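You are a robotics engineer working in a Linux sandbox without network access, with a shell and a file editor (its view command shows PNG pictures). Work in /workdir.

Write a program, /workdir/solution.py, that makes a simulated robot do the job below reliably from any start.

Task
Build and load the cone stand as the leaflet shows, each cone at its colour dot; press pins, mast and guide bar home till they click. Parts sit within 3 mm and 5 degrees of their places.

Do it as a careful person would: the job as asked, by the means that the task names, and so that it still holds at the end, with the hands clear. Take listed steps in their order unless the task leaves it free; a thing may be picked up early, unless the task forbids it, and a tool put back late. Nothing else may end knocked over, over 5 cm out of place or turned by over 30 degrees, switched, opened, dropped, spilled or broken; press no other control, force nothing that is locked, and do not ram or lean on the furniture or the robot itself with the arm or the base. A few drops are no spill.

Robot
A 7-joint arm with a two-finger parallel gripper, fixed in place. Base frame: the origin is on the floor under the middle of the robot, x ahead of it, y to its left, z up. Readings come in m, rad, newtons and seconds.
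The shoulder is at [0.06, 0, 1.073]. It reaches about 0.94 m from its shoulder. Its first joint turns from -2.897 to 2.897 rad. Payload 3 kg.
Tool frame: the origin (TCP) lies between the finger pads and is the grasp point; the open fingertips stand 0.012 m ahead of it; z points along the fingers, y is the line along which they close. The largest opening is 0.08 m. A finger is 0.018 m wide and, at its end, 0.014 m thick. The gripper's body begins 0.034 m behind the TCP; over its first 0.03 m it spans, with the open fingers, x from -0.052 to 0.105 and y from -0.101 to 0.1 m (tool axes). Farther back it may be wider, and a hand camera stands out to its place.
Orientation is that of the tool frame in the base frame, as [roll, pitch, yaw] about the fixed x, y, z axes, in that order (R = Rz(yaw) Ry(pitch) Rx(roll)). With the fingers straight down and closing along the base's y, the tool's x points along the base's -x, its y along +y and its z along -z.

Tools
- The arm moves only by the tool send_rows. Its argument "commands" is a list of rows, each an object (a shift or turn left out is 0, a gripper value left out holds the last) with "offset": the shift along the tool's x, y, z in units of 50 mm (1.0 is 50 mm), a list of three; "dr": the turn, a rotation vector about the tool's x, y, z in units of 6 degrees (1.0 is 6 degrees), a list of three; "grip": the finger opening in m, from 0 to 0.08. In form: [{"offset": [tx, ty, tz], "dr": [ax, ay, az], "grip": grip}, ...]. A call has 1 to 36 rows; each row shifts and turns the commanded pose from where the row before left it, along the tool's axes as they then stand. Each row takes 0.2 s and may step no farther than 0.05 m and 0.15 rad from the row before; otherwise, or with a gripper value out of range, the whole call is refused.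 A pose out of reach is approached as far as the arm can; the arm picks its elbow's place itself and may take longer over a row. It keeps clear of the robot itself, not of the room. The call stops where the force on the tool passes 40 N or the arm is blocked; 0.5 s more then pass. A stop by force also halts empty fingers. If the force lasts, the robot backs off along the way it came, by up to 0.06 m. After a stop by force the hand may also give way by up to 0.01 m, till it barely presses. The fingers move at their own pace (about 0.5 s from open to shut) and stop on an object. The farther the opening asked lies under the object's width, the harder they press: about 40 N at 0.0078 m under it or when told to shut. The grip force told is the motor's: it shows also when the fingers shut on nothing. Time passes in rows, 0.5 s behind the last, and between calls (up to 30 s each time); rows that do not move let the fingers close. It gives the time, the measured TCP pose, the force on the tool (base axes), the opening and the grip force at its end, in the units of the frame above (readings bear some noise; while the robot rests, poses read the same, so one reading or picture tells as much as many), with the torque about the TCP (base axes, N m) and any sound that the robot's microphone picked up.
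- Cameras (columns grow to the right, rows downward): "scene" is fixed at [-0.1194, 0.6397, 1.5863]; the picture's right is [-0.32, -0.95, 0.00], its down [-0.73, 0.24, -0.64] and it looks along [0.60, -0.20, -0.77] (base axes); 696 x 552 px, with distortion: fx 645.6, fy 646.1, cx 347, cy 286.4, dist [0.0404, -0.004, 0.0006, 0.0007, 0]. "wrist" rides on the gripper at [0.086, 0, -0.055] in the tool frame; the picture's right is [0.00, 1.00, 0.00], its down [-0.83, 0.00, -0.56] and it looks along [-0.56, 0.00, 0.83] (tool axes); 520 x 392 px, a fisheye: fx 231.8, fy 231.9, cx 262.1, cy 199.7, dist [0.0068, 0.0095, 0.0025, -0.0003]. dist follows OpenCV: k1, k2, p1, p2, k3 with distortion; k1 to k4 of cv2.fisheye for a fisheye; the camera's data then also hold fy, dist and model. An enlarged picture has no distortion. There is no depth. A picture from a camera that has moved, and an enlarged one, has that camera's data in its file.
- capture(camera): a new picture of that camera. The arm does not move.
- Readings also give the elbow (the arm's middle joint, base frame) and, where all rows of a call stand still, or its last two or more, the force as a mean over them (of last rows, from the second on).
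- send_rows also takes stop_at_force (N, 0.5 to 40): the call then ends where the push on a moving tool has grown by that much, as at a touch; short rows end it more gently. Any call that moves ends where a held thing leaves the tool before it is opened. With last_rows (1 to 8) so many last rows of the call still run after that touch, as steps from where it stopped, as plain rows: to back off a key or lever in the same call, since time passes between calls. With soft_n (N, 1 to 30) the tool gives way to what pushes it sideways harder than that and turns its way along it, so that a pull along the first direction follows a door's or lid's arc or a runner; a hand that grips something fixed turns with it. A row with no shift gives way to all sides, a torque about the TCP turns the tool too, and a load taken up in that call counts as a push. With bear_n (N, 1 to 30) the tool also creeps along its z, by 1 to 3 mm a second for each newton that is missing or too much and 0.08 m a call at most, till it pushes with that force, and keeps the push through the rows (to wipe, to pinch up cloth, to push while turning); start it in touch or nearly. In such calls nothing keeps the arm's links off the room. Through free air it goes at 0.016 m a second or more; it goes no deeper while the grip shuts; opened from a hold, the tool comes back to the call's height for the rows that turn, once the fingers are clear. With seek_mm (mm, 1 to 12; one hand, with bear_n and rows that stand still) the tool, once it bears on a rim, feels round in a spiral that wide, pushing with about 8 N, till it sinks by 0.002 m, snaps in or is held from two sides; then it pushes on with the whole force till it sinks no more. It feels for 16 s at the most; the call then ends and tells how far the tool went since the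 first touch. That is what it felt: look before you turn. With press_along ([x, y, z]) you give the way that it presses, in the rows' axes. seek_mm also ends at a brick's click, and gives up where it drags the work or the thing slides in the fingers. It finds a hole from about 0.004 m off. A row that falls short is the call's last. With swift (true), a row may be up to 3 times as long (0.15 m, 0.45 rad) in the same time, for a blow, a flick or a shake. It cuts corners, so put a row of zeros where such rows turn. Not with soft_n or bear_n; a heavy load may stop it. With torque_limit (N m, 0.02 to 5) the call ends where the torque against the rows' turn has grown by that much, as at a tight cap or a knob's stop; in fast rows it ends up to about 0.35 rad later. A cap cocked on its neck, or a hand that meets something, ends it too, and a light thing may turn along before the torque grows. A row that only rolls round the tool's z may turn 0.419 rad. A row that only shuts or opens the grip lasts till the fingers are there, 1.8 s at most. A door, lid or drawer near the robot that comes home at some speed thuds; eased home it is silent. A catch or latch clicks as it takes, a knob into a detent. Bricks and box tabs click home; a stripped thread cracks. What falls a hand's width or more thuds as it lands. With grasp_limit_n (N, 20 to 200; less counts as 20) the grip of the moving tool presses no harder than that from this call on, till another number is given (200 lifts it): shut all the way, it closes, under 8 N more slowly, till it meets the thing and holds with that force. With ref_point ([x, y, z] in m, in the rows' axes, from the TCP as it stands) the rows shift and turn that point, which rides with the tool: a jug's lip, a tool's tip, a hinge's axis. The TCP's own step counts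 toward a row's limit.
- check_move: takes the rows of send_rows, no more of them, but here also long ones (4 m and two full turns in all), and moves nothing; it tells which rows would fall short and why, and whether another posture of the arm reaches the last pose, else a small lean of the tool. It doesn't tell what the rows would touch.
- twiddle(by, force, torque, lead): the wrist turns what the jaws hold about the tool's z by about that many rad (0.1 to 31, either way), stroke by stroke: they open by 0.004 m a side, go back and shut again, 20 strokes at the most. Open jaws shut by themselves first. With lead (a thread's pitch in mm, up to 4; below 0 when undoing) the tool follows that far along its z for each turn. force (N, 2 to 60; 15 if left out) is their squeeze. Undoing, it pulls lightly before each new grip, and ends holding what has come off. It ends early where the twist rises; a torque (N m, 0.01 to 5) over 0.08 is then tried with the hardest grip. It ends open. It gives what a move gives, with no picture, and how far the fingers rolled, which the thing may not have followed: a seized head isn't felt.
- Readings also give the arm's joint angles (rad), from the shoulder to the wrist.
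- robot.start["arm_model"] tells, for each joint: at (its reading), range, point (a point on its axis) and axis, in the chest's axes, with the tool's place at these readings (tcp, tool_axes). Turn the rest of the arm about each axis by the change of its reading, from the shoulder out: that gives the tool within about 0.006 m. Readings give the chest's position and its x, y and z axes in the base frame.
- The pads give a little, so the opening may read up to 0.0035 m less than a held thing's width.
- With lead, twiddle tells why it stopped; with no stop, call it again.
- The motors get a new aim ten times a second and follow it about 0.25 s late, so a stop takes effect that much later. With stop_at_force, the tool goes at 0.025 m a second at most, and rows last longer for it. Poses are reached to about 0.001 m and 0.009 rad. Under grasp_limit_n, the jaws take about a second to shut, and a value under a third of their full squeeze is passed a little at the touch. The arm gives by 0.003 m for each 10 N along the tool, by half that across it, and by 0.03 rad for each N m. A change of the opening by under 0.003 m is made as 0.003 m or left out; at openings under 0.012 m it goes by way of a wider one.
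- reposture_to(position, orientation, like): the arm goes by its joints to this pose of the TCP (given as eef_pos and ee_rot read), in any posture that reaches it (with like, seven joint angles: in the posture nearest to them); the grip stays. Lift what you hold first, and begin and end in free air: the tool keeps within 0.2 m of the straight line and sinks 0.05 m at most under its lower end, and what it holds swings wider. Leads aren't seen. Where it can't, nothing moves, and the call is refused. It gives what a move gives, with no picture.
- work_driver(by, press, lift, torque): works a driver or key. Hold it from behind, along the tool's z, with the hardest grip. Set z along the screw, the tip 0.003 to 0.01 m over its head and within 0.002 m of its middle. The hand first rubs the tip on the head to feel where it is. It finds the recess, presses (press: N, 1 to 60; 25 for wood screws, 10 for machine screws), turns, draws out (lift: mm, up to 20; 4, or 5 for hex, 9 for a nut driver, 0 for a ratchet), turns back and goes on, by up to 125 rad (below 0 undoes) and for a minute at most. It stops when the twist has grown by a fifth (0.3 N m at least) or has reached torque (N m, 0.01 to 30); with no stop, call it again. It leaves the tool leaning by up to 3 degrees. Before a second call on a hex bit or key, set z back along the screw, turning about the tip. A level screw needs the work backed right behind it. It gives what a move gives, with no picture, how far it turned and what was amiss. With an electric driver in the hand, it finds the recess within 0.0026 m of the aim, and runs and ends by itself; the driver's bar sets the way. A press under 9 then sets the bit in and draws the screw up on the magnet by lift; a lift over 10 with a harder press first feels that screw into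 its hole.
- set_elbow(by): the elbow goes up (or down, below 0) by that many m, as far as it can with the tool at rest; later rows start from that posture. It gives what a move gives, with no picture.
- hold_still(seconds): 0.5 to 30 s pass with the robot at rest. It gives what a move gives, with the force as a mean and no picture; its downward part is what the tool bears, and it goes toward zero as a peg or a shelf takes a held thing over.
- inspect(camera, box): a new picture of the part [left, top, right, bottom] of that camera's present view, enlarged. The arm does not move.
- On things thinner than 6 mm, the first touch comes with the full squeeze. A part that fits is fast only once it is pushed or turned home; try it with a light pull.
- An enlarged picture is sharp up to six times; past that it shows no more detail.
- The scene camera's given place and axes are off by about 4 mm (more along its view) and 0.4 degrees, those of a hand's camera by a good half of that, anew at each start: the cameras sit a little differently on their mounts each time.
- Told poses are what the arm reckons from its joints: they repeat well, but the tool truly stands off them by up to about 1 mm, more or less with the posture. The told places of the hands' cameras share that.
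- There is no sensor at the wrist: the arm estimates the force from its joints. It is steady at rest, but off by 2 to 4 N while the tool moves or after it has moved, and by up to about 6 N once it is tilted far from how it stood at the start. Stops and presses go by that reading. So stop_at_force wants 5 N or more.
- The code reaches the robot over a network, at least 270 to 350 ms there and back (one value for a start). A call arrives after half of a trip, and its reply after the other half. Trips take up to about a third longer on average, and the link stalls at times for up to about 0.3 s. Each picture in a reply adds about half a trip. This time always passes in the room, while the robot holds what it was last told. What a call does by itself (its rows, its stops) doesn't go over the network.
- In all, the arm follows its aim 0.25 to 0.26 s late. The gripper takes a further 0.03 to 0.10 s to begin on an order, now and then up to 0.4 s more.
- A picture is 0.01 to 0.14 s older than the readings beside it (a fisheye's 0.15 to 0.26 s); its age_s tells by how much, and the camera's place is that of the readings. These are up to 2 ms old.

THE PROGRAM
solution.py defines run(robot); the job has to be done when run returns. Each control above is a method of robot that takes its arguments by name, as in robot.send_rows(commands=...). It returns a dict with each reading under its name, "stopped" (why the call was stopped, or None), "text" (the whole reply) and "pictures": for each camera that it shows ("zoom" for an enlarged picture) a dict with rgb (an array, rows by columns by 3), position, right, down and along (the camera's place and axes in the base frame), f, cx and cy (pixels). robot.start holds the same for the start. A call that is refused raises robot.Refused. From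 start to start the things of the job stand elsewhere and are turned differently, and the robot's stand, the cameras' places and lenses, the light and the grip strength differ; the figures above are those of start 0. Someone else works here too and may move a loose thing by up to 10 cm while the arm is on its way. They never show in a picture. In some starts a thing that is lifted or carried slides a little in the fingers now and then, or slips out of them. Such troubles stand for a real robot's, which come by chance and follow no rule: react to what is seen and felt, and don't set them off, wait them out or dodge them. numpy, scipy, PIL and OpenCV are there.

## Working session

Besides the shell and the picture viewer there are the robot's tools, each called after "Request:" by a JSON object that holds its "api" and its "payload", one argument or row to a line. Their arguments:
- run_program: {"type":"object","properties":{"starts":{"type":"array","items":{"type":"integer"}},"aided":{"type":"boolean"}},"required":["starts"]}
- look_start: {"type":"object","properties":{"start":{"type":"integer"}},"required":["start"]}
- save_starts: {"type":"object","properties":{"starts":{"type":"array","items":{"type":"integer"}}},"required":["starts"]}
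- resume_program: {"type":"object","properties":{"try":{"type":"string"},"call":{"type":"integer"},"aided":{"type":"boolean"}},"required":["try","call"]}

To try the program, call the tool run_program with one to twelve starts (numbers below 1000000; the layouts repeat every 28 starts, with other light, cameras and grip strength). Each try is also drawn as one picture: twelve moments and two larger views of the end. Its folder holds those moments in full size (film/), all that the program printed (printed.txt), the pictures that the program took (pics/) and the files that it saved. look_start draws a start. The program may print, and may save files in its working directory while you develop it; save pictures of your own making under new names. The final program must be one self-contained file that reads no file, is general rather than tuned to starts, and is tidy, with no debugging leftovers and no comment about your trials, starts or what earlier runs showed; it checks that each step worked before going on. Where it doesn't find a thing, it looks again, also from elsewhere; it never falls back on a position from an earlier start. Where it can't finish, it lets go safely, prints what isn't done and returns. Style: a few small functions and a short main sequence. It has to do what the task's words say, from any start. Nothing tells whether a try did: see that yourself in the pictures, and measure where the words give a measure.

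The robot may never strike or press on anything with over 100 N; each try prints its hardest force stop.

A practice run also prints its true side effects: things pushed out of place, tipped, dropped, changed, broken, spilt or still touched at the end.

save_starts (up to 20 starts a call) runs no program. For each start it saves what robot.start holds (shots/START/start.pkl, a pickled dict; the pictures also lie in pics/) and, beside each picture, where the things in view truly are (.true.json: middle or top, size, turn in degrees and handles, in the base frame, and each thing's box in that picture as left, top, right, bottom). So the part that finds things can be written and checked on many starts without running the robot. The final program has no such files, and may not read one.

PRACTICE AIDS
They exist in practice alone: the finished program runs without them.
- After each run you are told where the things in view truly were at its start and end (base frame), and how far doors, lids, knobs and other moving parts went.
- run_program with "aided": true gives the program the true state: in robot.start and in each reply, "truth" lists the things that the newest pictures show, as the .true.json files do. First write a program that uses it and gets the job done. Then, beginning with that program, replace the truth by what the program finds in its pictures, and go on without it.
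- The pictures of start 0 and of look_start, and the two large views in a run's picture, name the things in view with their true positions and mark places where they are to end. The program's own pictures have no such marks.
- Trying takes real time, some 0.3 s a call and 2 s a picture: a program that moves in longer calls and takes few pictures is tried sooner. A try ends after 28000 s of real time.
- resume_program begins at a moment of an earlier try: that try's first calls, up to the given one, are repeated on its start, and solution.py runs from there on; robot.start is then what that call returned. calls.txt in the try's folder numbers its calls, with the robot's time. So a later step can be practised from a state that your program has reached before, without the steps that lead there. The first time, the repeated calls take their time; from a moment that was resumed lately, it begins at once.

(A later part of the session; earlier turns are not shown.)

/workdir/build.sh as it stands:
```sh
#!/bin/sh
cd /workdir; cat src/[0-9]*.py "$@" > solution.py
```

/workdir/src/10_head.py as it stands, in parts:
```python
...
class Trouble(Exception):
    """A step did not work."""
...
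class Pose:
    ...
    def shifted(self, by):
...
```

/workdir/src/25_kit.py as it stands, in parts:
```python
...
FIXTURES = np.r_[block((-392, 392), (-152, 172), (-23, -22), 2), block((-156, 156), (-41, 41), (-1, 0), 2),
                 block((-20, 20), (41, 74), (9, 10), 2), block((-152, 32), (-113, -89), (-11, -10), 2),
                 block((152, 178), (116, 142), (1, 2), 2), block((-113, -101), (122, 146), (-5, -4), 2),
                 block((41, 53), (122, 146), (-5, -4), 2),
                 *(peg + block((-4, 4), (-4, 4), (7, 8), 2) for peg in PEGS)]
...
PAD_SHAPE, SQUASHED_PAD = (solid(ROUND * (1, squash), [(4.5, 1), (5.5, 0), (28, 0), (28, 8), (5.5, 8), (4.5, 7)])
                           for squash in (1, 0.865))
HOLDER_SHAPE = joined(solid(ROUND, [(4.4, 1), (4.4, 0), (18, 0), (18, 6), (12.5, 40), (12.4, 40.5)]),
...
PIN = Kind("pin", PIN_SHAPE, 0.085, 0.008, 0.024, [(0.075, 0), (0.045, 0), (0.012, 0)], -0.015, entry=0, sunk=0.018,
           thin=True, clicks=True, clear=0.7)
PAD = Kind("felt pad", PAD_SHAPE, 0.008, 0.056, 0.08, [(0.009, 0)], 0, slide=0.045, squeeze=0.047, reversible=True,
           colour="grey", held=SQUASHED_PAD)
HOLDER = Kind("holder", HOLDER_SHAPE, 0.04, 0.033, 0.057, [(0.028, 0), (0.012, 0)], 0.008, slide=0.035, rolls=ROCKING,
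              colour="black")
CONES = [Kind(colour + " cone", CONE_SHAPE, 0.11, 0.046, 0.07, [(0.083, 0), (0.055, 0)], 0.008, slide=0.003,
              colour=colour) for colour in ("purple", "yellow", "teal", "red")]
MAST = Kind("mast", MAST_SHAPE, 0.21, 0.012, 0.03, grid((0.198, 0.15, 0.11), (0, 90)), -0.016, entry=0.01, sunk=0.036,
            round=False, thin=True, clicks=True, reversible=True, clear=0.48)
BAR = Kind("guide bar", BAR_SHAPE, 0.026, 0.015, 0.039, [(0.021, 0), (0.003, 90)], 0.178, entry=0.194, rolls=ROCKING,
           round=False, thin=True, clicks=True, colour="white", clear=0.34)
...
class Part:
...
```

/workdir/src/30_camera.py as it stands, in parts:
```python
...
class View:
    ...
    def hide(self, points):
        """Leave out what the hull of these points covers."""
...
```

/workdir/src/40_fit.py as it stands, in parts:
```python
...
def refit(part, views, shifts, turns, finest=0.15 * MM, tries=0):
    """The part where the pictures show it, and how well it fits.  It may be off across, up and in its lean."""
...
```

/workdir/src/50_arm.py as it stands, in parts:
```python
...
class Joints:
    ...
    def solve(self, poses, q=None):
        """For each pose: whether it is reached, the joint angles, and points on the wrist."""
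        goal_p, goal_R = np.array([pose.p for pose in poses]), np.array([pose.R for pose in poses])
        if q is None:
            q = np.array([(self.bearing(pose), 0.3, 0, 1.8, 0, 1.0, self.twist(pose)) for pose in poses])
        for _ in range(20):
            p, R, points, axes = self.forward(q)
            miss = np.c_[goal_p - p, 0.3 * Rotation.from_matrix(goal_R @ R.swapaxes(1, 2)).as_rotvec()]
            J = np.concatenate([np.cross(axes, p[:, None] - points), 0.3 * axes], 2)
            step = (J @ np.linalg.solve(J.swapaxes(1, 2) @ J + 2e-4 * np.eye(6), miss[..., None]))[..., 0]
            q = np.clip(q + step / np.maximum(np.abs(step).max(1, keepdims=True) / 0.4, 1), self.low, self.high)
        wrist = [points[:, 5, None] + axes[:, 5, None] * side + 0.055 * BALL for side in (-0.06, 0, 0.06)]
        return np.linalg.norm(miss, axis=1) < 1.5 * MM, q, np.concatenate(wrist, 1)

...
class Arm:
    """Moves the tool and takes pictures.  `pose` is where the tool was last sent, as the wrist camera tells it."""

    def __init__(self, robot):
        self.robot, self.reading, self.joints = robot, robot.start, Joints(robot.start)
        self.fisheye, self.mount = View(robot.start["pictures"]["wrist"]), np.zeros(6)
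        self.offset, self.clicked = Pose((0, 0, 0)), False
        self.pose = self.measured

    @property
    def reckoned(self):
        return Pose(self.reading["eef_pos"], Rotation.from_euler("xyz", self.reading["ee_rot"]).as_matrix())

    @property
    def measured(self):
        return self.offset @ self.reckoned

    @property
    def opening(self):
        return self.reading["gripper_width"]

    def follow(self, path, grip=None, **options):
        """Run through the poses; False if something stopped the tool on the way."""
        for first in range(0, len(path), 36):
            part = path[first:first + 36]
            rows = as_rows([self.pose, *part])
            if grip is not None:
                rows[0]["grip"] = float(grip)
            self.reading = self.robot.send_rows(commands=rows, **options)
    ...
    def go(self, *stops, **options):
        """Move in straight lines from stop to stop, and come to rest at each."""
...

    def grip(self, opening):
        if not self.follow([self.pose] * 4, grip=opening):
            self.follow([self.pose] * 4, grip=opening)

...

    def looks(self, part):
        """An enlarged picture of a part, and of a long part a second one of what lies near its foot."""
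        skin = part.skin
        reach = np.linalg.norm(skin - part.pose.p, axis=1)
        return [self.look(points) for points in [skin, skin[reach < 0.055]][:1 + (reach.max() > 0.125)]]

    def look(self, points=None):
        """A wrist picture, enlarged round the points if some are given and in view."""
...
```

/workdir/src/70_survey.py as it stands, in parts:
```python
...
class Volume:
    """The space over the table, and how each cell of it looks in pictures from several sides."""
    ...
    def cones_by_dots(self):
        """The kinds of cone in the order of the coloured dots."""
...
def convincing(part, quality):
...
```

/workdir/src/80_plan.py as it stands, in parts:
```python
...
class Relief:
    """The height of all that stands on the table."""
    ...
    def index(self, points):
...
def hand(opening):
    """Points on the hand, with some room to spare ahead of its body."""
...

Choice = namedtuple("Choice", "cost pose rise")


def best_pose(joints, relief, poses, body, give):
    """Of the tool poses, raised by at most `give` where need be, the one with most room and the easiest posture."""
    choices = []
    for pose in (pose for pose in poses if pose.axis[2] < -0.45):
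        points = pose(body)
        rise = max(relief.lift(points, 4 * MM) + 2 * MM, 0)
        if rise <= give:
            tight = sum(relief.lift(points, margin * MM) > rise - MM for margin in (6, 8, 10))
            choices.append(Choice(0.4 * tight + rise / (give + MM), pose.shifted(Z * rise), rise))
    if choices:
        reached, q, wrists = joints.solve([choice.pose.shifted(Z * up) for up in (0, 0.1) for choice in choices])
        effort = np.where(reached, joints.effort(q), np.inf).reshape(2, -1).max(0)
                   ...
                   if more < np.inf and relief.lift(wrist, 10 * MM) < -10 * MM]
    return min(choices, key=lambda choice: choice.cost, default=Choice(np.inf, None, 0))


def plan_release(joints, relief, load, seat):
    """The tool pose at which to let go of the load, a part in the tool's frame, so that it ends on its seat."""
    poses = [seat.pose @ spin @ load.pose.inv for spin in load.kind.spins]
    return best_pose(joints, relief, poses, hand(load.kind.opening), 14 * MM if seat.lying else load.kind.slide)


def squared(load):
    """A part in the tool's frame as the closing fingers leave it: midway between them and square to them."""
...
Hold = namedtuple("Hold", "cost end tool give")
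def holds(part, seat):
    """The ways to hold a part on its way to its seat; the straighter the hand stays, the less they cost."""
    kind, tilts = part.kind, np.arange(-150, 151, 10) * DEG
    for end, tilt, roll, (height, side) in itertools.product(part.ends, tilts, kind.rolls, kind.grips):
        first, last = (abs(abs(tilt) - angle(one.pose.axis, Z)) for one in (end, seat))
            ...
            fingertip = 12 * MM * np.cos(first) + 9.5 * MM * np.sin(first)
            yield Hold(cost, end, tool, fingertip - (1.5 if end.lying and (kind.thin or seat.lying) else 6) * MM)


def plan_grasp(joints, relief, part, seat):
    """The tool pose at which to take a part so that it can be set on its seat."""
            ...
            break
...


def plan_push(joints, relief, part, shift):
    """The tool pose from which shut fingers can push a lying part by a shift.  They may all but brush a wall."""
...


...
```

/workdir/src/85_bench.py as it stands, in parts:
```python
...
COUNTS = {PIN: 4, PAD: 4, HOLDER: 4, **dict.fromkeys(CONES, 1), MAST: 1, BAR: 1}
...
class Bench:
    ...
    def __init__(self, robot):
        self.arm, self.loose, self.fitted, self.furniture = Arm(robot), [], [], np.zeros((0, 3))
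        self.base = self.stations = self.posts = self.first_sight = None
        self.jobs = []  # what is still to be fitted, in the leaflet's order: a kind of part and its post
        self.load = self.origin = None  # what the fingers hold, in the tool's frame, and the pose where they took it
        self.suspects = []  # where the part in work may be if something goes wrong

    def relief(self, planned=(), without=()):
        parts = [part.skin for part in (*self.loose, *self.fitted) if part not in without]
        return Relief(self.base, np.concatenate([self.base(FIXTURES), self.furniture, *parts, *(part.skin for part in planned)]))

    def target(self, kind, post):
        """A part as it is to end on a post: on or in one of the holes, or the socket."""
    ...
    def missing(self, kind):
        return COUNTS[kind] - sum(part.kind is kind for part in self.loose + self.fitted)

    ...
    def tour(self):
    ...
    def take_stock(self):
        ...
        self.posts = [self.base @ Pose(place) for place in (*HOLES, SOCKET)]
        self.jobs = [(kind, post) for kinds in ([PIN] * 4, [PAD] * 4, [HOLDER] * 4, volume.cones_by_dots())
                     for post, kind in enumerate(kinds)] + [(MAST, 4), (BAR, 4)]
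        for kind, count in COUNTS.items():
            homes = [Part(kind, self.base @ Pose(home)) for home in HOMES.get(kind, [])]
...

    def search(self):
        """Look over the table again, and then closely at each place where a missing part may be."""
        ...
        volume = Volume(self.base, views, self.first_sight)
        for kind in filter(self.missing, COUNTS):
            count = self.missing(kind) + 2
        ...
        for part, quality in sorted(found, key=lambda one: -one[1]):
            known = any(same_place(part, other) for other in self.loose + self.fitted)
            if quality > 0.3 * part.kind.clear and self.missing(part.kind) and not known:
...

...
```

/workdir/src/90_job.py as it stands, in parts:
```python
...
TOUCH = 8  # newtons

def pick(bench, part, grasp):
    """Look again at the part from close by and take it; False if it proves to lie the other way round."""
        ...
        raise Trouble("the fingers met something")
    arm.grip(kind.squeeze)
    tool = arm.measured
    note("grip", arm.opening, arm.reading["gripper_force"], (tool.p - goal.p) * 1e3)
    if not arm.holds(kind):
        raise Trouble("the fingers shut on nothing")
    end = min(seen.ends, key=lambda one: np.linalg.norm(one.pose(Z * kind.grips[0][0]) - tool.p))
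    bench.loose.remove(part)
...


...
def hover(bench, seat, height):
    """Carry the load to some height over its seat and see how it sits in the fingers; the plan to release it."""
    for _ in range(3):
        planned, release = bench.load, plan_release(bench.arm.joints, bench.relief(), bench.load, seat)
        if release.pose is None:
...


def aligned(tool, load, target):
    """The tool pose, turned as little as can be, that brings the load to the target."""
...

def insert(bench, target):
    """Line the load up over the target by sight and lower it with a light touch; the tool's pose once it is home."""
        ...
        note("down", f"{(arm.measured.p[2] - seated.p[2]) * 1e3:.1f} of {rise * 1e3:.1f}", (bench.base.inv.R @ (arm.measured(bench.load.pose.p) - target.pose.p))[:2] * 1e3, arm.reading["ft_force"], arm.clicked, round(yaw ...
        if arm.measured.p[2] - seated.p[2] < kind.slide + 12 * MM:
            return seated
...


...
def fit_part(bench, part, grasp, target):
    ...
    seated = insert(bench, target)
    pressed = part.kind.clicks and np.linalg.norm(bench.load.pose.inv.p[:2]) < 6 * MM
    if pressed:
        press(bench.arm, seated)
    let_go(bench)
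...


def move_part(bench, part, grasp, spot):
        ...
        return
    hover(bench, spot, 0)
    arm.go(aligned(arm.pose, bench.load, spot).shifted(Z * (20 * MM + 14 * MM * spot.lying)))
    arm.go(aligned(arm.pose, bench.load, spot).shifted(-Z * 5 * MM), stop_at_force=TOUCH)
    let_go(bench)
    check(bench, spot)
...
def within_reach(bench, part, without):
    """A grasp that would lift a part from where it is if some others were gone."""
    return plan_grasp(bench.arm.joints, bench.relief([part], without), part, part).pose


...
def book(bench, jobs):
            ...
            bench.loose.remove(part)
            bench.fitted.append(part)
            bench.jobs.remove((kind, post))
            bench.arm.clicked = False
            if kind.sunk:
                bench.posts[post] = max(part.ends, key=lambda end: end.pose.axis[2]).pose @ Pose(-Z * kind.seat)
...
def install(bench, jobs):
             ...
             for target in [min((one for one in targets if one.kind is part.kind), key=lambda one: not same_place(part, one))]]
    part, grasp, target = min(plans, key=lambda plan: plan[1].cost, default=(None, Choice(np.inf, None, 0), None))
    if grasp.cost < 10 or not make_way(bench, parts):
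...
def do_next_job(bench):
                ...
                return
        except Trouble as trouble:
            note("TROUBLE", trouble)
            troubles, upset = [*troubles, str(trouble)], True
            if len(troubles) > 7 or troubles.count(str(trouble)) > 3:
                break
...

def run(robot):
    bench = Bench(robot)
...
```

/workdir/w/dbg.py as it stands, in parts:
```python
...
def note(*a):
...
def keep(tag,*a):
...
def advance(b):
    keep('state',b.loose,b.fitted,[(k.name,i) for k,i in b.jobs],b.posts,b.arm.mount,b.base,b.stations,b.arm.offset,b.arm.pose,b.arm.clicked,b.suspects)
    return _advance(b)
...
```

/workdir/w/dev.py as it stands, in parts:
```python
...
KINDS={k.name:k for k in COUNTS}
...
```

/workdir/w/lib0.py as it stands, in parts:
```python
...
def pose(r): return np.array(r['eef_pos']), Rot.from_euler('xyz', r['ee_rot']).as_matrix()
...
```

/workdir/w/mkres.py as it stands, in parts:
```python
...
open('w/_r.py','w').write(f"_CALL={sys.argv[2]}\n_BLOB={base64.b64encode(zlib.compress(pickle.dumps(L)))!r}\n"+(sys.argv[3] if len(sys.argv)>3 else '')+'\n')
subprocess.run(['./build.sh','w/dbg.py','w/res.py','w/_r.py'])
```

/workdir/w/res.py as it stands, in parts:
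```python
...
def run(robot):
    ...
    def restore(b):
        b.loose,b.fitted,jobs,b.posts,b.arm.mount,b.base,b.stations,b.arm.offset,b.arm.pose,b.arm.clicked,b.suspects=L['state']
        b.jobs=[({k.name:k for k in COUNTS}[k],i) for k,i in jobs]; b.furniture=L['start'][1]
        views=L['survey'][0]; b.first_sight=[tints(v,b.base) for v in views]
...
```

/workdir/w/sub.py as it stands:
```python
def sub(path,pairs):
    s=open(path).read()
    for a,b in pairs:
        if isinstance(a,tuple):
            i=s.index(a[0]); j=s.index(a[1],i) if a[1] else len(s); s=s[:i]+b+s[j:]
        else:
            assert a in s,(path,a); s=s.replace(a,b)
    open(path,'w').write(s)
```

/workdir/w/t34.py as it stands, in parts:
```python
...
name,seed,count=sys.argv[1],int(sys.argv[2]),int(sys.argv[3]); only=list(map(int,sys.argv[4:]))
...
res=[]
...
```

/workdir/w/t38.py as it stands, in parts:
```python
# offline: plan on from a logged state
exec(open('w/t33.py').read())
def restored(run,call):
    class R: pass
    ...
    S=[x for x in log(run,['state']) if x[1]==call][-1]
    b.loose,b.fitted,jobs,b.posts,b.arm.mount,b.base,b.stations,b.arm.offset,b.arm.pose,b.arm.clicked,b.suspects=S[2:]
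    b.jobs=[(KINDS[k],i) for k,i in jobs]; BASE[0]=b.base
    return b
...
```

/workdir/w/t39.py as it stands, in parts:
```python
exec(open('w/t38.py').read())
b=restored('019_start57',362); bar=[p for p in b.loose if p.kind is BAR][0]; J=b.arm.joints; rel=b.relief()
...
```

```bash
cd /workdir && python3 - <<'EOF'
import sys; sys.path.insert(0,'w')
from sub import sub
sub('src/25_kit.py',[("for squash in (1, 0.865))","for squash in (1, 0.94))"),("squeeze=0.047","squeeze=0.052")])
sub('src/50_arm.py',[(('    def grip(self, opening):','    def looks('),'''    def grip(self, opening, force=200):
        if not self.follow([self.pose] * 4, grip=opening, grasp_limit_n=force):
            self.follow([self.pose] * 3, grip=opening)

    def holds(self, kind):
        """Whether the fingers press on something that wide.  On felt the force flickers, so it is read again."""
        for _ in range(2):
            if self.reading["gripper_force"] < 0.7:
                self.reading = self.robot.hold_still(seconds=0.5)
        return self.opening > kind.width / 2 and self.reading["gripper_force"] >= 0.7

''')])
sub('src/80_plan.py',[
('''def plan_release(joints, relief, load, seat):
    """The tool pose at which to let go of the load, a part in the tool's frame, so that it ends on its seat."""
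    poses = [seat.pose @ spin @ load.pose.inv for spin in load.kind.spins]
    return best_pose(joints, relief, poses, hand(load.kind.opening), 14 * MM if seat.lying else load.kind.slide)
''','''def plan_release(joints, relief, load, seat, slack=0):
    """The tool pose at which to let go of the load, a part in the tool's frame, so that it ends on its seat."""
    poses = [seat.pose @ spin @ load.pose.inv for spin in load.kind.spins]
    give = 14 * MM if seat.lying else load.kind.slide
    return best_pose(joints, relief, poses, hand(load.kind.opening), give + slack)
'''),
(('def plan_grasp(','def plan_push('),'''def plan_hold(joints, relief, hold):
    poses = [hold.end.pose @ spin @ hold.tool for spin in hold.end.kind.spins]
    return best_pose(joints, relief, poses, hand(hold.end.kind.opening), hold.give)


def plan_grasp(joints, relief, part, seat):
    """The tool pose at which to take a part so that it can be set on its seat."""
    best = NO_CHOICE
    for hold in holds(part, seat):
        if hold.cost >= best.cost:
            break
        grasp = plan_hold(joints, relief, hold)
        if hold.cost + grasp.cost < best.cost:
            release = plan_release(joints, relief, squared(Part(part.kind, grasp.pose.inv @ hold.end.pose)), seat)
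            best = min(best, grasp._replace(cost=hold.cost + grasp.cost + release.cost), key=lambda one: one.cost)
    return best


'''),
('Choice = namedtuple("Choice", "cost pose rise")\n','Choice = namedtuple("Choice", "cost pose rise")\nNO_CHOICE = Choice(np.inf, None, 0)\n'),
('default=Choice(np.inf, None, 0))','default=NO_CHOICE)'),
('''    """The ways to hold a part on its way to its seat; the straighter the hand stays, the less they cost."""
    kind, tilts = part.kind, np.arange(-150, 151, 10) * DEG
''','''    """The ways to hold a part on its way to its seat, those first in which the hand stays straightest."""
    kind, tilts, ways = part.kind, np.arange(-150, 151, 10) * DEG, []
'''),
('''            yield Hold(cost, end, tool, fingertip - (1.5 if end.lying and (kind.thin or seat.lying) else 6) * MM)
''','''            bite = 1.5 * MM if end.lying and (kind.thin or seat.lying) else 6 * MM
            ways.append(Hold(cost, end, tool, fingertip - bite))
    return sorted(ways, key=lambda hold: hold.cost)
''')])
sub('src/85_bench.py',[
('''        self.arm, self.loose, self.fitted, self.furniture = Arm(robot), [], [], np.zeros((0, 3))
        self.base = self.stations = self.posts = self.first_sight = None
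        self.jobs = []  # what is still to be fitted, in the leaflet's order: a kind of part and its post
''','''        self.arm, self.loose, self.furniture = Arm(robot), [], np.zeros((0, 3))
        self.base = self.stations = self.posts = self.first_sight = None
        self.leaflet, self.fitted = [], {}  # all jobs in order, each a kind of part and its post, and the parts fitted
'''),
('''    def relief(self, planned=(), without=()):
        parts = [part.skin for part in (*self.loose, *self.fitted) if part not in without]
        return Relief(self.base, np.concatenate([self.base(FIXTURES), self.furniture, *parts, *(part.skin for part in planned)]))
''','''    @property
    def jobs(self):
        return [job for job in self.leaflet if job not in self.fitted]

    @property
    def parts(self):
        return [*self.loose, *self.fitted.values()]

    def relief(self, planned=(), without=()):
        parts = [*planned, *(part for part in self.parts if part not in without)]
        return Relief(self.base, np.concatenate([self.base(FIXTURES), self.furniture, *(part.skin for part in parts)]))
'''),
("for part in self.loose + self.fitted)","for part in self.parts)"),
('''        self.jobs = [(kind, post) for kinds in ([PIN] * 4, [PAD] * 4, [HOLDER] * 4, volume.cones_by_dots())
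                     for post, kind in enumerate(kinds)] + [(MAST, 4), (BAR, 4)]
''','''        self.leaflet = [(kind, post) for kinds in ([PIN] * 4, [PAD] * 4, [HOLDER] * 4, volume.cones_by_dots())
                        for post, kind in enumerate(kinds)] + [(MAST, 4), (BAR, 4)]
'''),
(('    def search(self):','        for kind in filter(self.missing'),'''    def strike_off(self, views):
        """Forget the parts that are in doubt or that wide pictures no longer show where they were, and return them."""
        def quality(part):
            return refit(part, views, (1.5, 1), (1, 1), 0.4 * MM)[1]

        gone = [part for part in self.loose if part not in self.suspects and not convincing(part, quality(part))]
        self.loose = [part for part in self.loose if part not in self.suspects + gone]
        topmost = {post: (kind, post) for kind, post in self.fitted}.values()
        return self.suspects + gone + [self.fitted.pop(job) for job in topmost if quality(self.fitted[job]) < 0.09]

    def search(self):
        """Look over the table again, and then closely at each place where a missing part may be."""
        views = [self.arm.look() for _ in self.tour()]
        keep("survey", views, self.base, self.loose, list(self.fitted.values()), self.suspects)
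        guesses = self.strike_off(views)
        for view, part in itertools.product(views, self.parts):
            view.hide(part.skin)
        volume = Volume(self.base, views, self.first_sight)
'''),
("for other in self.loose + self.fitted)","for other in self.parts)"),
])
sub('src/90_job.py',[
('''    arm.grip(kind.squeeze)
    tool = arm.measured
    note("grip", arm.opening, arm.reading["gripper_force"], (tool.p - goal.p) * 1e3)
    if not arm.holds(kind):
        raise Trouble("the fingers shut on nothing")
''','''    pinch(arm, kind)
    tool = arm.measured
    note("grip", arm.opening, arm.reading["gripper_force"], (tool.p - goal.p) * 1e3)
'''),
('def pick(bench','''def pinch(arm, kind):
    """Shut the fingers on a part.  Felt is taken slowly and lightly, or it would pinch its peg."""
    for tighter in (0, 0.5 * MM, MM):
        arm.grip(max(kind.squeeze - tighter, 0), 20 if kind.squeeze else 200)
        if arm.holds(kind):
            return
        note("  EMPTY", arm.opening)
        arm.grip(kind.opening)
    raise Trouble("the fingers shut on nothing")


def pick(bench'''),
("plan_release(bench.arm.joints, bench.relief(), bench.load, seat)","plan_release(bench.arm.joints, bench.relief(), bench.load, seat, 6 * MM)"),
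("< kind.slide + 12 * MM:","< kind.slide + (12 if held_well(bench.load) else 7) * MM:"),
('def insert(bench','''def held_well(load):
    """Whether the fingers close on a part's axis, rather than holding it by their very tips."""
    return np.linalg.norm(load.pose.inv.p[:2]) < 6 * MM


def insert(bench'''),
('''    pressed = part.kind.clicks and np.linalg.norm(bench.load.pose.inv.p[:2]) < 6 * MM
    if pressed:
''','''    if part.kind.clicks and held_well(bench.load):
'''),
('''    hover(bench, spot, 0)
    arm.go(aligned(arm.pose, bench.load, spot).shifted(Z * (20 * MM + 14 * MM * spot.lying)))
    arm.go(aligned(arm.pose, bench.load, spot).shifted(-Z * 5 * MM), stop_at_force=TOUCH)
''','''    rise = hover(bench, spot, 0).rise
    down = aligned(arm.pose, bench.load, spot).shifted(Z * max(rise - 4 * MM, -2 * MM))
    arm.go(down.shifted(Z * 20 * MM))
    arm.go(down, stop_at_force=TOUCH)
'''),
('''    """A grasp that would lift a part from where it is if some others were gone."""
    return plan_grasp(bench.arm.joints, bench.relief([part], without), part, part).pose
''','''    """A tool pose that would lift a part from where it is if some others were gone."""
    relief = bench.relief([part], without)
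    return next(filter(None, (plan_hold(bench.arm.joints, relief, hold).pose for hold in holds(part, part))), None)
'''),
('''            bench.fitted.append(part)
            bench.jobs.remove((kind, post))
            bench.arm.clicked = False
''','''            bench.fitted[kind, post], bench.arm.clicked = part, False
'''),
("default=(None, Choice(np.inf, None, 0), None))","default=(None, NO_CHOICE, None))"),
("        except Trouble as trouble:\n            note","        except (Trouble, bench.arm.robot.Refused) as trouble:\n            note"),
("if len(troubles) > 7 or troubles.count(str(trouble)) > 3:","if len(troubles) > 9 or troubles.count(str(trouble)) > 4:"),
("    for _ in range(20):\n        try:","    for _ in range(25):\n        try:"),
])
sub('w/dbg.py',[("keep('state',b.loose,b.fitted,","keep('state',b.loose,list(b.fitted.values()),")])
for f in ('w/res.py','w/t38.py'):
    s=open(f).read()
    s=s.replace("b.loose,b.fitted,jobs,","b.loose,fitted,jobs,")
    s=s.replace("b.jobs=[({k.name:k for k in COUNTS}[k],i) for k,i in jobs];","_jobs(b,fitted,jobs);").replace("b.jobs=[(KINDS[k],i) for k,i in jobs];","_jobs(b,fitted,jobs);")
    helper='''def _jobs(b,fitted,jobs):
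    K={k.name:k for k in COUNTS}; b.fitted={(p.kind,min(range(5),key=lambda i:np.linalg.norm(b.target(p.kind,i).middle-p.middle))):p for p in fitted}
    rank=lambda j:[PIN.shape is j[0].shape,j[0] is PAD,j[0] is HOLDER,j[0] in CONES,j[0] is MAST,j[0] is BAR].index(True)
    b.leaflet=sorted(list(b.fitted)+[(K[k],i) for k,i in jobs],key=rank)
'''
    s=s.replace("def run(robot):",helper+"def run(robot):") if 'res' in f else s.replace("def restored",helper+"def restored")
    open(f,'w').write(s)
sub('w/t33.py',[("b.jobs=[(KINDS[k],i) for k,i in jobs]","b.leaflet=[(KINDS[k],i) for k,i in jobs]")])
EOF
grep -n "due\b" w/t34.py w/t35.py w/t37.py | head; cat w/t34.py; time python3 w/t33.py 28 29 30 31 33 36 37 40 41
```

```text
w/t34.py:9:    idx=[j for j,(k,_) in enumerate(b.jobs) if k.name.endswith(name)]; due=rng.choice(idx)
w/t34.py:10:    for k,post in b.jobs[:due]:
w/t34.py:12:    b.jobs=b.jobs[due:]; kind=b.jobs[0][0]
w/t34.py:35:    r=finish(b,len(b.jobs)-(idx[-1]-due+1)); res.append(r=='ok')
w/t34.py:36:    print(i,n,f'fitted {due-idx[0]}',s,r[:40],'%.0fs'%(time.time()-t0),' ; '.join(l if only else l.split('|')[0][:4]+(l.split(' by')[1] if 'push' in l else '') for l in LOG),flush=True)
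# offline: random drops. t34.py KIND SEED COUNT
exec(open('w/t33.py').read())
name,seed,count=sys.argv[1],int(sys.argv[2]),int(sys.argv[3]); only=list(map(int,sys.argv[4:]))
def fits(b,rel,p,level):
    return rel.lift(p.skin,0)<0.8*MM and rel.lift(p.middle[None],0)>level-b.base.inv(p.middle)[2]-MM
res=[]
for i in only or range(count):
    rng=np.random.default_rng(seed*1000+i); n=rng.choice([28,29,30,31,33,36,37,40,41]); b=stocked(n)
    idx=[j for j,(k,_) in enumerate(b.jobs) if k.name.endswith(name)]; due=rng.choice(idx)
    for k,post in b.jobs[:due]:
        b.loose.remove([p for p in b.loose if p.kind is k][rng.integers(sum(p.kind is k for p in b.loose))]); b.fitted.append(b.target(k,post))
    b.jobs=b.jobs[due:]; kind=b.jobs[0][0]
    if kind in (*CONES,MAST,BAR):
        bar=[p for p in b.loose if p.kind is BAR][0]; bar.pose=b.base@Pose((.21,-.12,BOARD))
    old=[p for p in b.loose if p.kind is kind][0]; b.loose.remove(old); rel=b.relief(); tgt=b.target(*b.jobs[0])
    while True:
        t=rng.random(); c=b.base.inv(old.middle*t+tgt.middle*(1-t))+rng.normal(size=3)*0.035; level=rng.choice([0,BOARD,BOARD,TABLE]); yaw=rng.uniform(0,2*np.pi)
        if rng.random()<0.25: yaw=rng.choice([0,np.pi])+rng.normal()*0.02
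        lean={HOLDER:98,**dict.fromkeys(CONES,94)}.get(kind,90)
        if kind is PAD or (kind is HOLDER and rng.random()<0.25): lean=rng.choice([0,180])
        R=turn(Z*yaw)@turn(Y*lean*DEG)
        if kind is MAST and rng.random()<.7: R=R@turn(Z*np.pi/2)
        if kind is BAR: R=turn(Z*yaw)@turn(X*rng.choice([97,-97])*DEG)
        p=Part(kind,b.base@Pose((*c[:2],0),R)@Pose(-Z*kind.length/2)); p.pose=p.pose.shifted(Z*(level-b.base.inv(p.skin)[:,2].min()))
        if not fits(b,rel,p,level) or b.base.inv(p.middle)[1]<-0.19: continue
        if kind.round and p.lying and rng.random()<0.6:
            way=unit(np.cross(Z,p.pose.axis))*rng.choice([-1,1])
            for _ in range(60):
                q=Part(kind,p.pose.shifted(way*MM))
                if not fits(b,rel,q,level): break
                p=q
        break
    p=levelled(p,b.base); b.loose.append(p); LOG.clear(); t0=time.time(); s=tell(p)
    if os.environ.get('BARE'): b.loose=[x for x in b.loose if x.kind is kind]
    r=finish(b,len(b.jobs)-(idx[-1]-due+1)); res.append(r=='ok')
    print(i,n,f'fitted {due-idx[0]}',s,r[:40],'%.0fs'%(time.time()-t0),' ; '.join(l if only else l.split('|')[0][:4]+(l.split(' by')[1] if 'push' in l else '') for l in LOG),flush=True)
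print(name,sum(res),'of',len(res))
28 18 [] ok 9s 
    felt(328,128,-11|0^132)->felt(117,0,4|0^-0) c1.6 yaw42 tilt10 up0 | yaw120 tilt10 up31 
    guid(-29,135,-9|0^-0)->guid(210,-120,-9|0^-0) c0.5 yaw180 tilt0 up0 | yaw0 tilt0 up0
29 18 [] ok 10s 
    felt(328,128,-11|0^109)->felt(117,0,4|0^0) c1.5 yaw64 tilt10 up0 | yaw120 tilt10 up31 
    guid(-18,157,-9|0^5)->guid(210,-120,-9|0^0) c2.4 yaw5 tilt10 up0 | yaw-0 tilt0 up0 
    red(-355,161,33|0^-171)->red(117,0,63|0^0) c6.2 yaw112 tilt50 up0 | yaw180 tilt50 up0
30 18 [] ok 10s 
    guid(-29,135,-9|0^-0)->guid(210,-120,-9|0^-0) c0.2 yaw180 tilt0 up0 | yaw0 tilt0 up0
31 18 ['hold(285,-159,-7|21^-91)'] ok 9s 
    guid(-29,136,-9|0^-0)->guid(210,-120,-9|0^-0) c0.6 yaw180 tilt0 up0 | yaw0 tilt0 up0
33 18 [] ok 27s 
    mast(166,128,83|0^-176)->mast(180,-90,-16|90^0) c5.3 yaw-1 tilt40 up0 | yaw-0 tilt50 up11 
    guid(-30,135,-9|0^0)->guid(210,90,-9|0^0) c0.7 yaw-180 tilt0 up0 | yaw-0 tilt0 up0 
    mast(180,-90,-16|90^0)->mast(-0,58,89|0^0) c4.8 yaw-0 tilt50 up11 | yaw180 tilt40 up0
36 18 ['hold(431,-115,-16|99^-11)'] ok 9s 
    hold(431,-115,-16|99^-11)->hold(117,0,28|0^0) c5.1 yaw-11 tilt49 up3 | yaw180 tilt50 up0 
    guid(-29,134,-9|0^0)->guid(210,-120,-9|0^-0) c0.7 yaw-180 tilt0 up0 | yaw0 tilt0 up0
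37 18 ['hold(434,-101,-16|98^-4)'] ok 9s 
    hold(434,-101,-16|98^-4)->hold(117,-0,28|0^180) c4.9 yaw-4 tilt48 up2 | yaw180 tilt50 up0 
    guid(-28,135,-9|0^-0)->guid(210,-120,-9|0^-0) c0.2 yaw180 tilt0 up0 | yaw0 tilt0 up0
40 18 [] ok 10s 
    felt(235,129,-11|0^-111)->felt(39,0,4|0^0) c1.9 yaw144 tilt10 up0 | yaw165 tilt10 up31 
    felt(328,129,-11|0^160)->felt(117,0,4|0^0) c1.9 yaw70 tilt20 up1 | yaw120 tilt20 up31 
    guid(-8,153,-9|0^13)->guid(210,-120,-9|0^0) c2.3 yaw13 tilt10 up0 | yaw-0 tilt0 up0
41 18 ['hold(405,69,-7|23^-2)'] ok 9s 
    guid(-29,135,-9|0^-0)->guid(210,-120,-9|0^0) c1.8 yaw180 tilt10 up0 | yaw-0 tilt0 up0
real	1m44.128s
user	2m44.281s
sys	0m3.418s
```

```bash
cd /workdir && python3 - <<'EOF'
import sys; sys.path.insert(0,'w')
from sub import sub
sub('w/t34.py',[("due=rng","nth=rng"),("b.jobs[:due]:","b.jobs[:nth]:"),("b.fitted.append(b.target(k,post))","b.fitted[k,post]=b.target(k,post)"),("b.jobs=b.jobs[due:]; ",""),("idx[-1]-due+1","idx[-1]-nth+1"),("{due-idx[0]}","{nth-idx[0]}")])
EOF
./build.sh w/dbg.py && python3 -c "import solution"
```

```text
(no output)
```

Request:
{"api": "run_program", "payload": {
  "starts": [85,61,66,67,68,86,64,69],
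  "aided": true
}}

```text
start 85: the program ran to its end; ended at 842 s after 456 calls; force stops 0; side effects: none; picture: runs/035_start85/film.png
truly, at the start (base frame, m): felt pad middle [0.739, 0.414, 0.76], turned -45.0 degrees; cone holder middle [0.453, 0.374, 0.769], turned -165.0 degrees; overlock cone middle [0.215, 0.735, 0.804], turned -110.0 degrees; felt pad middle [0.804, 0.349, 0.76], turned -45.0 degrees; cone holder middle [0.511, 0.332, 0.769], turned -148.0 degrees; overlock cone middle [0.366, 0.73, 0.804], turned 131.0 degrees; felt pad middle [0.675, 0.35, 0.76], turned -45.0 degrees; cone holder middle [0.632, 0.277, 0.769], turned 80.0 degrees; overlock cone middle [0.318, 0.663, 0.804], turned -136.0 degrees; felt pad middle [0.74, 0.285, 0.76], turned -45.0 degrees; cone holder middle [0.654, 0.155, 0.769], turned 75.0 degrees; overlock cone middle [0.344, 0.853, 0.804], turned -123.0 degrees; spool pin middle [0.315, 0.513, 0.791], turned -45.0 degrees; spool pin middle [0.35, 0.477, 0.791], turned -45.0 degrees; spool pin middle [0.385, 0.442, 0.791], turned -45.0 degrees; spool pin middle [0.421, 0.407, 0.791], turned -45.0 degrees
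truly, at the end (base frame, m): felt pad middle [0.509, 0.461, 0.775], turned -27.0 degrees; cone holder middle [0.453, 0.374, 0.769], turned -165.0 degrees; overlock cone middle [0.215, 0.735, 0.804], turned -110.0 degrees; felt pad middle [0.804, 0.347, 0.76], turned -45.0 degrees; cone holder middle [0.511, 0.331, 0.769], turned -148.0 degrees; overlock cone middle [0.367, 0.729, 0.804], turned 131.0 degrees; felt pad middle [0.455, 0.517, 0.775], turned -3.0 degrees; cone holder middle [0.632, 0.276, 0.769], turned 80.0 degrees; overlock cone middle [0.545, 0.256, 0.804], turned -175.0 degrees; felt pad middle [0.399, 0.572, 0.775], turned 19.0 degrees; cone holder middle [0.653, 0.154, 0.769], turned 75.0 degrees; overlock cone middle [0.345, 0.853, 0.804], turned -123.0 degrees; spool pin middle [0.565, 0.405, 0.798], turned -62.0 degrees; spool pin middle [0.51, 0.461, 0.798], turned -55.0 degrees; spool pin middle [0.399, 0.572, 0.798], turned -37.0 degrees; spool pin middle [0.454, 0.516, 0.798], turned -40.0 degrees
Stopped (felt pad: it does not sit right; it is not in sight and within reach). Not fitted: felt pad, felt pad, holder, holder, holder, holder, purple cone, yellow cone, teal cone, red cone, mast, guide bar

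start 61: the program ran to its end; ended at 691 s after 354 calls; force stops 0; side effects: none; picture: runs/035_start61/film.png
truly, at the start (base frame, m): felt pad middle [0.704, 0.449, 0.76], turned -45.0 degrees; cone holder middle [0.486, 0.353, 0.769], turned 55.0 degrees; overlock cone middle [0.15, 0.636, 0.804], turned 92.0 degrees; felt pad middle [0.769, 0.384, 0.76], turned -45.0 degrees; cone holder middle [0.682, 0.526, 0.769], turned -67.0 degrees; overlock cone middle [0.332, 0.742, 0.804], turned -45.0 degrees; felt pad middle [0.64, 0.385, 0.76], turned -45.0 degrees; cone holder middle [0.565, 0.312, 0.769], turned -172.0 degrees; overlock cone middle [0.257, 0.684, 0.804], turned -46.0 degrees; felt pad middle [0.705, 0.32, 0.76], turned -45.0 degrees; cone holder middle [0.415, 0.404, 0.769], turned 82.0 degrees; overlock cone middle [0.226, 0.766, 0.804], turned -52.0 degrees; spool pin middle [0.279, 0.548, 0.791], turned -45.0 degrees; spool pin middle [0.315, 0.513, 0.791], turned -45.0 degrees; spool pin middle [0.35, 0.477, 0.791], turned -45.0 degrees; spool pin middle [0.385, 0.442, 0.791], turned -45.0 degrees
truly, at the end (base frame, m): felt pad middle [0.474, 0.497, 0.775], turned -19.0 degrees; cone holder middle [0.486, 0.353, 0.769], turned 55.0 degrees; overlock cone middle [0.15, 0.636, 0.804], turned 92.0 degrees; felt pad middle [0.769, 0.384, 0.76], turned -45.0 degrees; cone holder middle [0.682, 0.526, 0.769], turned -67.0 degrees; overlock cone middle [0.332, 0.742, 0.804], turned -45.0 degrees; felt pad middle [0.419, 0.551, 0.775], turned 2.0 degrees; cone holder middle [0.565, 0.312, 0.769], turned -172.0 degrees; overlock cone middle [0.257, 0.684, 0.804], turned -46.0 degrees; felt pad middle [0.363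, 0.607, 0.775], turned 6.0 degrees; cone holder middle [0.415, 0.404, 0.769], turned 82.0 degrees; overlock cone middle [0.226, 0.766, 0.804], turned -52.0 degrees; spool pin middle [0.419, 0.552, 0.798], turned -57.0 degrees; spool pin middle [0.475, 0.497, 0.798], turned -70.0 degrees; spool pin middle [0.529, 0.441, 0.798], turned -65.0 degrees; spool pin middle [0.364, 0.607, 0.798], turned -38.0 degrees
Stopped (felt pad: it does not sit right; it is not in sight and within reach). Not fitted: felt pad, felt pad, holder, holder, holder, holder, purple cone, yellow cone, teal cone, red cone, mast, guide bar

start 66: the program ran to its end; ended at 929 s after 489 calls; force stops 0; side effects: none; picture: runs/035_start66/film.png
truly, at the start (base frame, m): felt pad middle [0.704, 0.449, 0.76], turned -45.0 degrees; cone holder middle [0.413, 0.413, 0.769], turned -114.0 degrees; overlock cone middle [0.2, 0.791, 0.804], turned 71.0 degrees; felt pad middle [0.769, 0.384, 0.76], turned -45.0 degrees; cone holder middle [0.521, 0.33, 0.769], turned -54.0 degrees; overlock cone middle [0.332, 0.742, 0.804], turned -45.0 degrees; felt pad middle [0.64, 0.385, 0.76], turned -45.0 degrees; cone holder middle [0.595, 0.313, 0.769], turned -60.0 degrees; overlock cone middle [0.159, 0.631, 0.804], turned 32.0 degrees; felt pad middle [0.705, 0.32, 0.76], turned -45.0 degrees; cone holder middle [0.616, 0.203, 0.769], turned -93.0 degrees; overlock cone middle [0.301, 0.832, 0.804], turned -16.0 degrees; spool pin middle [0.279, 0.548, 0.791], turned -45.0 degrees; spool pin middle [0.315, 0.513, 0.791], turned -45.0 degrees; spool pin middle [0.35, 0.477, 0.791], turned -45.0 degrees; spool pin middle [0.385, 0.442, 0.791], turned -45.0 degrees
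truly, at the end (base frame, m): felt pad middle [0.474, 0.496, 0.775], turned 17.0 degrees; overlock cone middle [0.364, 0.609, 0.834], turned 57.0 degrees; felt pad middle [0.529, 0.442, 0.775], turned 14.0 degrees; cone holder middle [0.529, 0.442, 0.799], turned -75.0 degrees; overlock cone middle [0.418, 0.553, 0.834], turned -28.0 degrees; felt pad middle [0.419, 0.552, 0.775], turned -8.0 degrees; overlock cone middle [0.475, 0.498, 0.834], turned 7.0 degrees; felt pad middle [0.363, 0.607, 0.775], turned 9.0 degrees; overlock cone middle [0.531, 0.442, 0.834], turned 32.0 degrees; guide mast middle [0.487, 0.565, 0.86], turned -45.0 degrees; thread guide bar middle [0.487, 0.565, 0.967], turned -44.0 degrees; cone stand base middle [0.458, 0.536, 0.765], turned -45.0 degrees; cone stand kit board middle [0.456, 0.534, 0.757], turned -45.0 degrees
The stand is built and loaded.

start 67: the program ran to its end; ended at 1204 s after 650 calls; force stops 0; side effects: none; picture: runs/035_start67/film.png
truly, at the start (base frame, m): felt pad middle [0.597, 0.414, 0.76], turned -45.0 degrees; cone holder middle [0.353, 0.333, 0.769], turned -103.0 degrees; overlock cone middle [0.04, 0.718, 0.804], turned -145.0 degrees; felt pad middle [0.662, 0.349, 0.76], turned -45.0 degrees; cone holder middle [0.403, 0.304, 0.769], turned -45.0 degrees; overlock cone middle [0.252, 0.721, 0.804], turned 98.0 degrees; felt pad middle [0.534, 0.35, 0.76], turned -45.0 degrees; cone holder middle [0.445, 0.241, 0.769], turned -45.0 degrees; overlock cone middle [0.116, 0.594, 0.804], turned -103.0 degrees; felt pad middle [0.599, 0.285, 0.76], turned -45.0 degrees; cone holder middle [0.509, 0.164, 0.769], turned -22.0 degrees; overlock cone middle [0.094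, 0.791, 0.804], turned 144.0 degrees; spool pin middle [0.173, 0.513, 0.791], turned -45.0 degrees; spool pin middle [0.209, 0.477, 0.791], turned -45.0 degrees; spool pin middle [0.244, 0.442, 0.791], turned -45.0 degrees; spool pin middle [0.279, 0.407, 0.791], turned -45.0 degrees
truly, at the end (base frame, m): felt pad middle [0.422, 0.406, 0.775], turned -113.0 degrees; overlock cone middle [0.257, 0.573, 0.834], turned -156.0 degrees; felt pad middle [0.368, 0.461, 0.775], turned 77.0 degrees; overlock cone middle [0.313, 0.517, 0.834], turned 94.0 degrees; felt pad middle [0.312, 0.516, 0.775], turned -11.0 degrees; overlock cone middle [0.368, 0.463, 0.834], turned -107.0 degrees; felt pad middle [0.257, 0.571, 0.775], turned 10.0 degrees; overlock cone middle [0.425, 0.407, 0.834], turned 125.0 degrees; guide mast middle [0.548, 0.463, 0.854], turned -45.0 degrees; thread guide bar middle [0.405, 0.251, 0.767], turned 135.0 degrees; cone stand base middle [0.352, 0.5, 0.765], turned -45.0 degrees; cone stand kit board middle [0.35, 0.499, 0.757], turned -45.0 degrees; cone stand leaflet middle [0.545, 0.759, 0.873], turned -43.0 degrees
Stopped (holder: it does not sit right; it is not in sight and within reach). Not fitted: holder, red cone, mast, guide bar

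start 68: the program ran to its end; ended at 1312 s after 690 calls; force stops 0; side effects: none; picture: runs/035_start68/film.png
truly, at the start (base frame, m): felt pad middle [0.739, 0.414, 0.76], turned -45.0 degrees; cone holder middle [0.468, 0.369, 0.769], turned -122.0 degrees; overlock cone middle [0.19, 0.716, 0.804], turned 134.0 degrees; felt pad middle [0.804, 0.349, 0.76], turned -45.0 degrees; cone holder middle [0.61, 0.225, 0.769], turned 75.0 degrees; overlock cone middle [0.351, 0.663, 0.804], turned 14.0 degrees; felt pad middle [0.675, 0.35, 0.76], turned -45.0 degrees; cone holder middle [0.643, 0.289, 0.769], turned -2.0 degrees; overlock cone middle [0.263, 0.569, 0.804], turned -168.0 degrees; felt pad middle [0.74, 0.285, 0.76], turned -45.0 degrees; cone holder middle [0.676, 0.185, 0.769], turned 80.0 degrees; overlock cone middle [0.367, 0.771, 0.804], turned 113.0 degrees; spool pin middle [0.315, 0.513, 0.791], turned -45.0 degrees; spool pin middle [0.35, 0.477, 0.791], turned -45.0 degrees; spool pin middle [0.385, 0.442, 0.791], turned -45.0 degrees; spool pin middle [0.421, 0.407, 0.791], turned -45.0 degrees
truly, at the end (base frame, m): felt pad middle [0.509, 0.463, 0.775], turned -168.0 degrees; overlock cone middle [0.401, 0.574, 0.834], turned 116.0 degrees; felt pad middle [0.564, 0.407, 0.775], turned 1.0 degrees; overlock cone middle [0.455, 0.519, 0.834], turned 43.0 degrees; felt pad middle [0.455, 0.518, 0.775], turned -5.0 degrees; cone holder middle [0.565, 0.407, 0.799], turned 25.0 degrees; overlock cone middle [0.511, 0.464, 0.834], turned 167.0 degrees; felt pad middle [0.399, 0.573, 0.775], turned 21.0 degrees; overlock cone middle [0.565, 0.409, 0.834], turned 128.0 degrees; guide mast middle [0.523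, 0.53, 0.86], turned -45.0 degrees; thread guide bar middle [0.523, 0.53, 0.967], turned -45.0 degrees; cone stand base middle [0.493, 0.501, 0.765], turned -45.0 degrees; cone stand kit board middle [0.491, 0.499, 0.757], turned -45.0 degrees
The stand is built and loaded.

start 86: the program ran to its end; ended at 894 s after 479 calls; force stops 0; side effects: none; picture: runs/035_start86/film.png
truly, at the start (base frame, m): felt pad middle [0.633, 0.378, 0.76], turned -45.0 degrees; cone holder middle [0.509, 0.173, 0.769], turned 164.0 degrees; overlock cone middle [0.107, 0.688, 0.804], turned 47.0 degrees; felt pad middle [0.698, 0.313, 0.76], turned -45.0 degrees; cone holder middle [0.489, 0.25, 0.769], turned -46.0 degrees; overlock cone middle [0.25, 0.694, 0.804], turned -168.0 degrees; felt pad middle [0.569, 0.315, 0.76], turned -45.0 degrees; cone holder middle [0.557, 0.228, 0.769], turned -167.0 degrees; overlock cone middle [0.071, 0.581, 0.804], turned -53.0 degrees; felt pad middle [0.634, 0.25, 0.76], turned -45.0 degrees; cone holder middle [0.316, 0.278, 0.764], turned 122.0 degrees; overlock cone middle [0.177, 0.762, 0.804], turned 49.0 degrees; spool pin middle [0.209, 0.477, 0.791], turned -45.0 degrees; spool pin middle [0.244, 0.442, 0.791], turned -45.0 degrees; spool pin middle [0.279, 0.407, 0.791], turned -45.0 degrees; spool pin middle [0.315, 0.371, 0.791], turned -45.0 degrees
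truly, at the end (base frame, m): felt pad middle [0.459, 0.371, 0.775], turned -102.0 degrees; overlock cone middle [0.293, 0.539, 0.834], turned 24.0 degrees; felt pad middle [0.404, 0.427, 0.775], turned 32.0 degrees; overlock cone middle [0.349, 0.483, 0.834], turned -145.0 degrees; felt pad middle [0.348, 0.482, 0.775], turned -11.0 degrees; overlock cone middle [0.404, 0.428, 0.834], turned -87.0 degrees; felt pad middle [0.293, 0.537, 0.775], turned 9.0 degrees; overlock cone middle [0.46, 0.371, 0.834], turned -28.0 degrees; guide mast middle [0.416, 0.495, 0.86], turned 135.0 degrees; thread guide bar middle [0.416, 0.495, 0.967], turned -45.0 degrees; cone stand base middle [0.387, 0.465, 0.765], turned -45.0 degrees; cone stand kit board middle [0.385, 0.463, 0.757], turned -45.0 degrees
The stand is built and loaded.

start 64: the program ran to its end; ended at 788 s after 417 calls; force stops 0; side effects: none; picture: runs/035_start64/film.png
truly, at the start (base frame, m): felt pad middle [0.598, 0.414, 0.76], turned -45.0 degrees; cone holder middle [0.335, 0.359, 0.769], turned -144.0 degrees; overlock cone middle [0.094, 0.691, 0.804], turned 151.0 degrees; felt pad middle [0.663, 0.349, 0.76], turned -45.0 degrees; cone holder middle [0.452, 0.315, 0.769], turned 164.0 degrees; overlock cone middle [0.236, 0.682, 0.804], turned -146.0 degrees; felt pad middle [0.534, 0.35, 0.76], turned -45.0 degrees; cone holder middle [0.484, 0.242, 0.769], turned -180.0 degrees; overlock cone middle [0.117, 0.595, 0.804], turned -158.0 degrees; felt pad middle [0.599, 0.285, 0.76], turned -45.0 degrees; cone holder middle [0.563, 0.103, 0.755], turned -55.0 degrees; overlock cone middle [0.124, 0.817, 0.804], turned 155.0 degrees; spool pin middle [0.173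, 0.513, 0.791], turned -45.0 degrees; spool pin middle [0.209, 0.477, 0.791], turned -45.0 degrees; spool pin middle [0.244, 0.442, 0.791], turned -45.0 degrees; spool pin middle [0.279, 0.407, 0.791], turned -45.0 degrees
truly, at the end (base frame, m): felt pad middle [0.423, 0.406, 0.775], turned -106.0 degrees; overlock cone middle [0.257, 0.572, 0.834], turned 147.0 degrees; felt pad middle [0.368, 0.461, 0.775], turned 20.0 degrees; overlock cone middle [0.313, 0.518, 0.834], turned -161.0 degrees; felt pad middle [0.312, 0.517, 0.775], turned -1.0 degrees; overlock cone middle [0.369, 0.463, 0.834], turned -155.0 degrees; felt pad middle [0.257, 0.572, 0.775], turned 17.0 degrees; cone holder middle [0.423, 0.407, 0.799], turned -43.0 degrees; overlock cone middle [0.424, 0.408, 0.834], turned 150.0 degrees; guide mast middle [0.381, 0.53, 0.86], turned 135.0 degrees; thread guide bar middle [0.381, 0.53, 0.967], turned -45.0 degrees; cone stand base middle [0.352, 0.5, 0.765], turned -45.0 degrees; cone stand kit board middle [0.35, 0.499, 0.757], turned -45.0 degrees
The stand is built and loaded.

start 69: the program ran to its end; ended at 961 s after 524 calls; force stops 0; side effects: none; picture: runs/035_start69/film.png
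truly, at the start (base frame, m): felt pad middle [0.704, 0.308, 0.76], turned -45.0 degrees; cone holder middle [0.445, 0.252, 0.769], turned 56.0 degrees; overlock cone middle [0.208, 0.642, 0.804], turned -104.0 degrees; felt pad middle [0.769, 0.243, 0.76], turned -45.0 degrees; cone holder middle [0.544, 0.188, 0.769], turned -158.0 degrees; overlock cone middle [0.335, 0.614, 0.804], turned 151.0 degrees; felt pad middle [0.64, 0.244, 0.76], turned -45.0 degrees; cone holder middle [0.593, 0.149, 0.769], turned 52.0 degrees; overlock cone middle [0.274, 0.559, 0.804], turned -144.0 degrees; felt pad middle [0.705, 0.179, 0.76], turned -45.0 degrees; cone holder middle [0.781, 0.145, 0.765], turned 111.0 degrees; overlock cone middle [0.297, 0.714, 0.804], turned 12.0 degrees; spool pin middle [0.279, 0.407, 0.791], turned -45.0 degrees; spool pin middle [0.315, 0.371, 0.791], turned -45.0 degrees; spool pin middle [0.35, 0.336, 0.791], turned -45.0 degrees; spool pin middle [0.385, 0.301, 0.791], turned -45.0 degrees
truly, at the end (base frame, m): felt pad middle [0.529, 0.3, 0.775], turned 60.0 degrees; overlock cone middle [0.365, 0.467, 0.834], turned -92.0 degrees; felt pad middle [0.474, 0.356, 0.775], turned 4.0 degrees; overlock cone middle [0.419, 0.412, 0.834], turned 126.0 degrees; felt pad middle [0.418, 0.41, 0.775], turned -3.0 degrees; overlock cone middle [0.473, 0.356, 0.834], turned 148.0 degrees; felt pad middle [0.364, 0.466, 0.775], turned 8.0 degrees; overlock cone middle [0.53, 0.301, 0.834], turned -26.0 degrees; guide mast middle [0.487, 0.424, 0.86], turned -45.0 degrees; thread guide bar middle [0.49, 0.126, 0.753], turned 135.0 degrees; cone stand base middle [0.458, 0.394, 0.765], turned -45.0 degrees; cone stand kit board middle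 [0.456, 0.393, 0.757], turned -45.0 degrees; cone stand leaflet middle [0.64, 0.6, 0.873], turned -44.0 degrees
Stopped (guide bar: it is not in sight and within reach). Not fitted: guide bar
```

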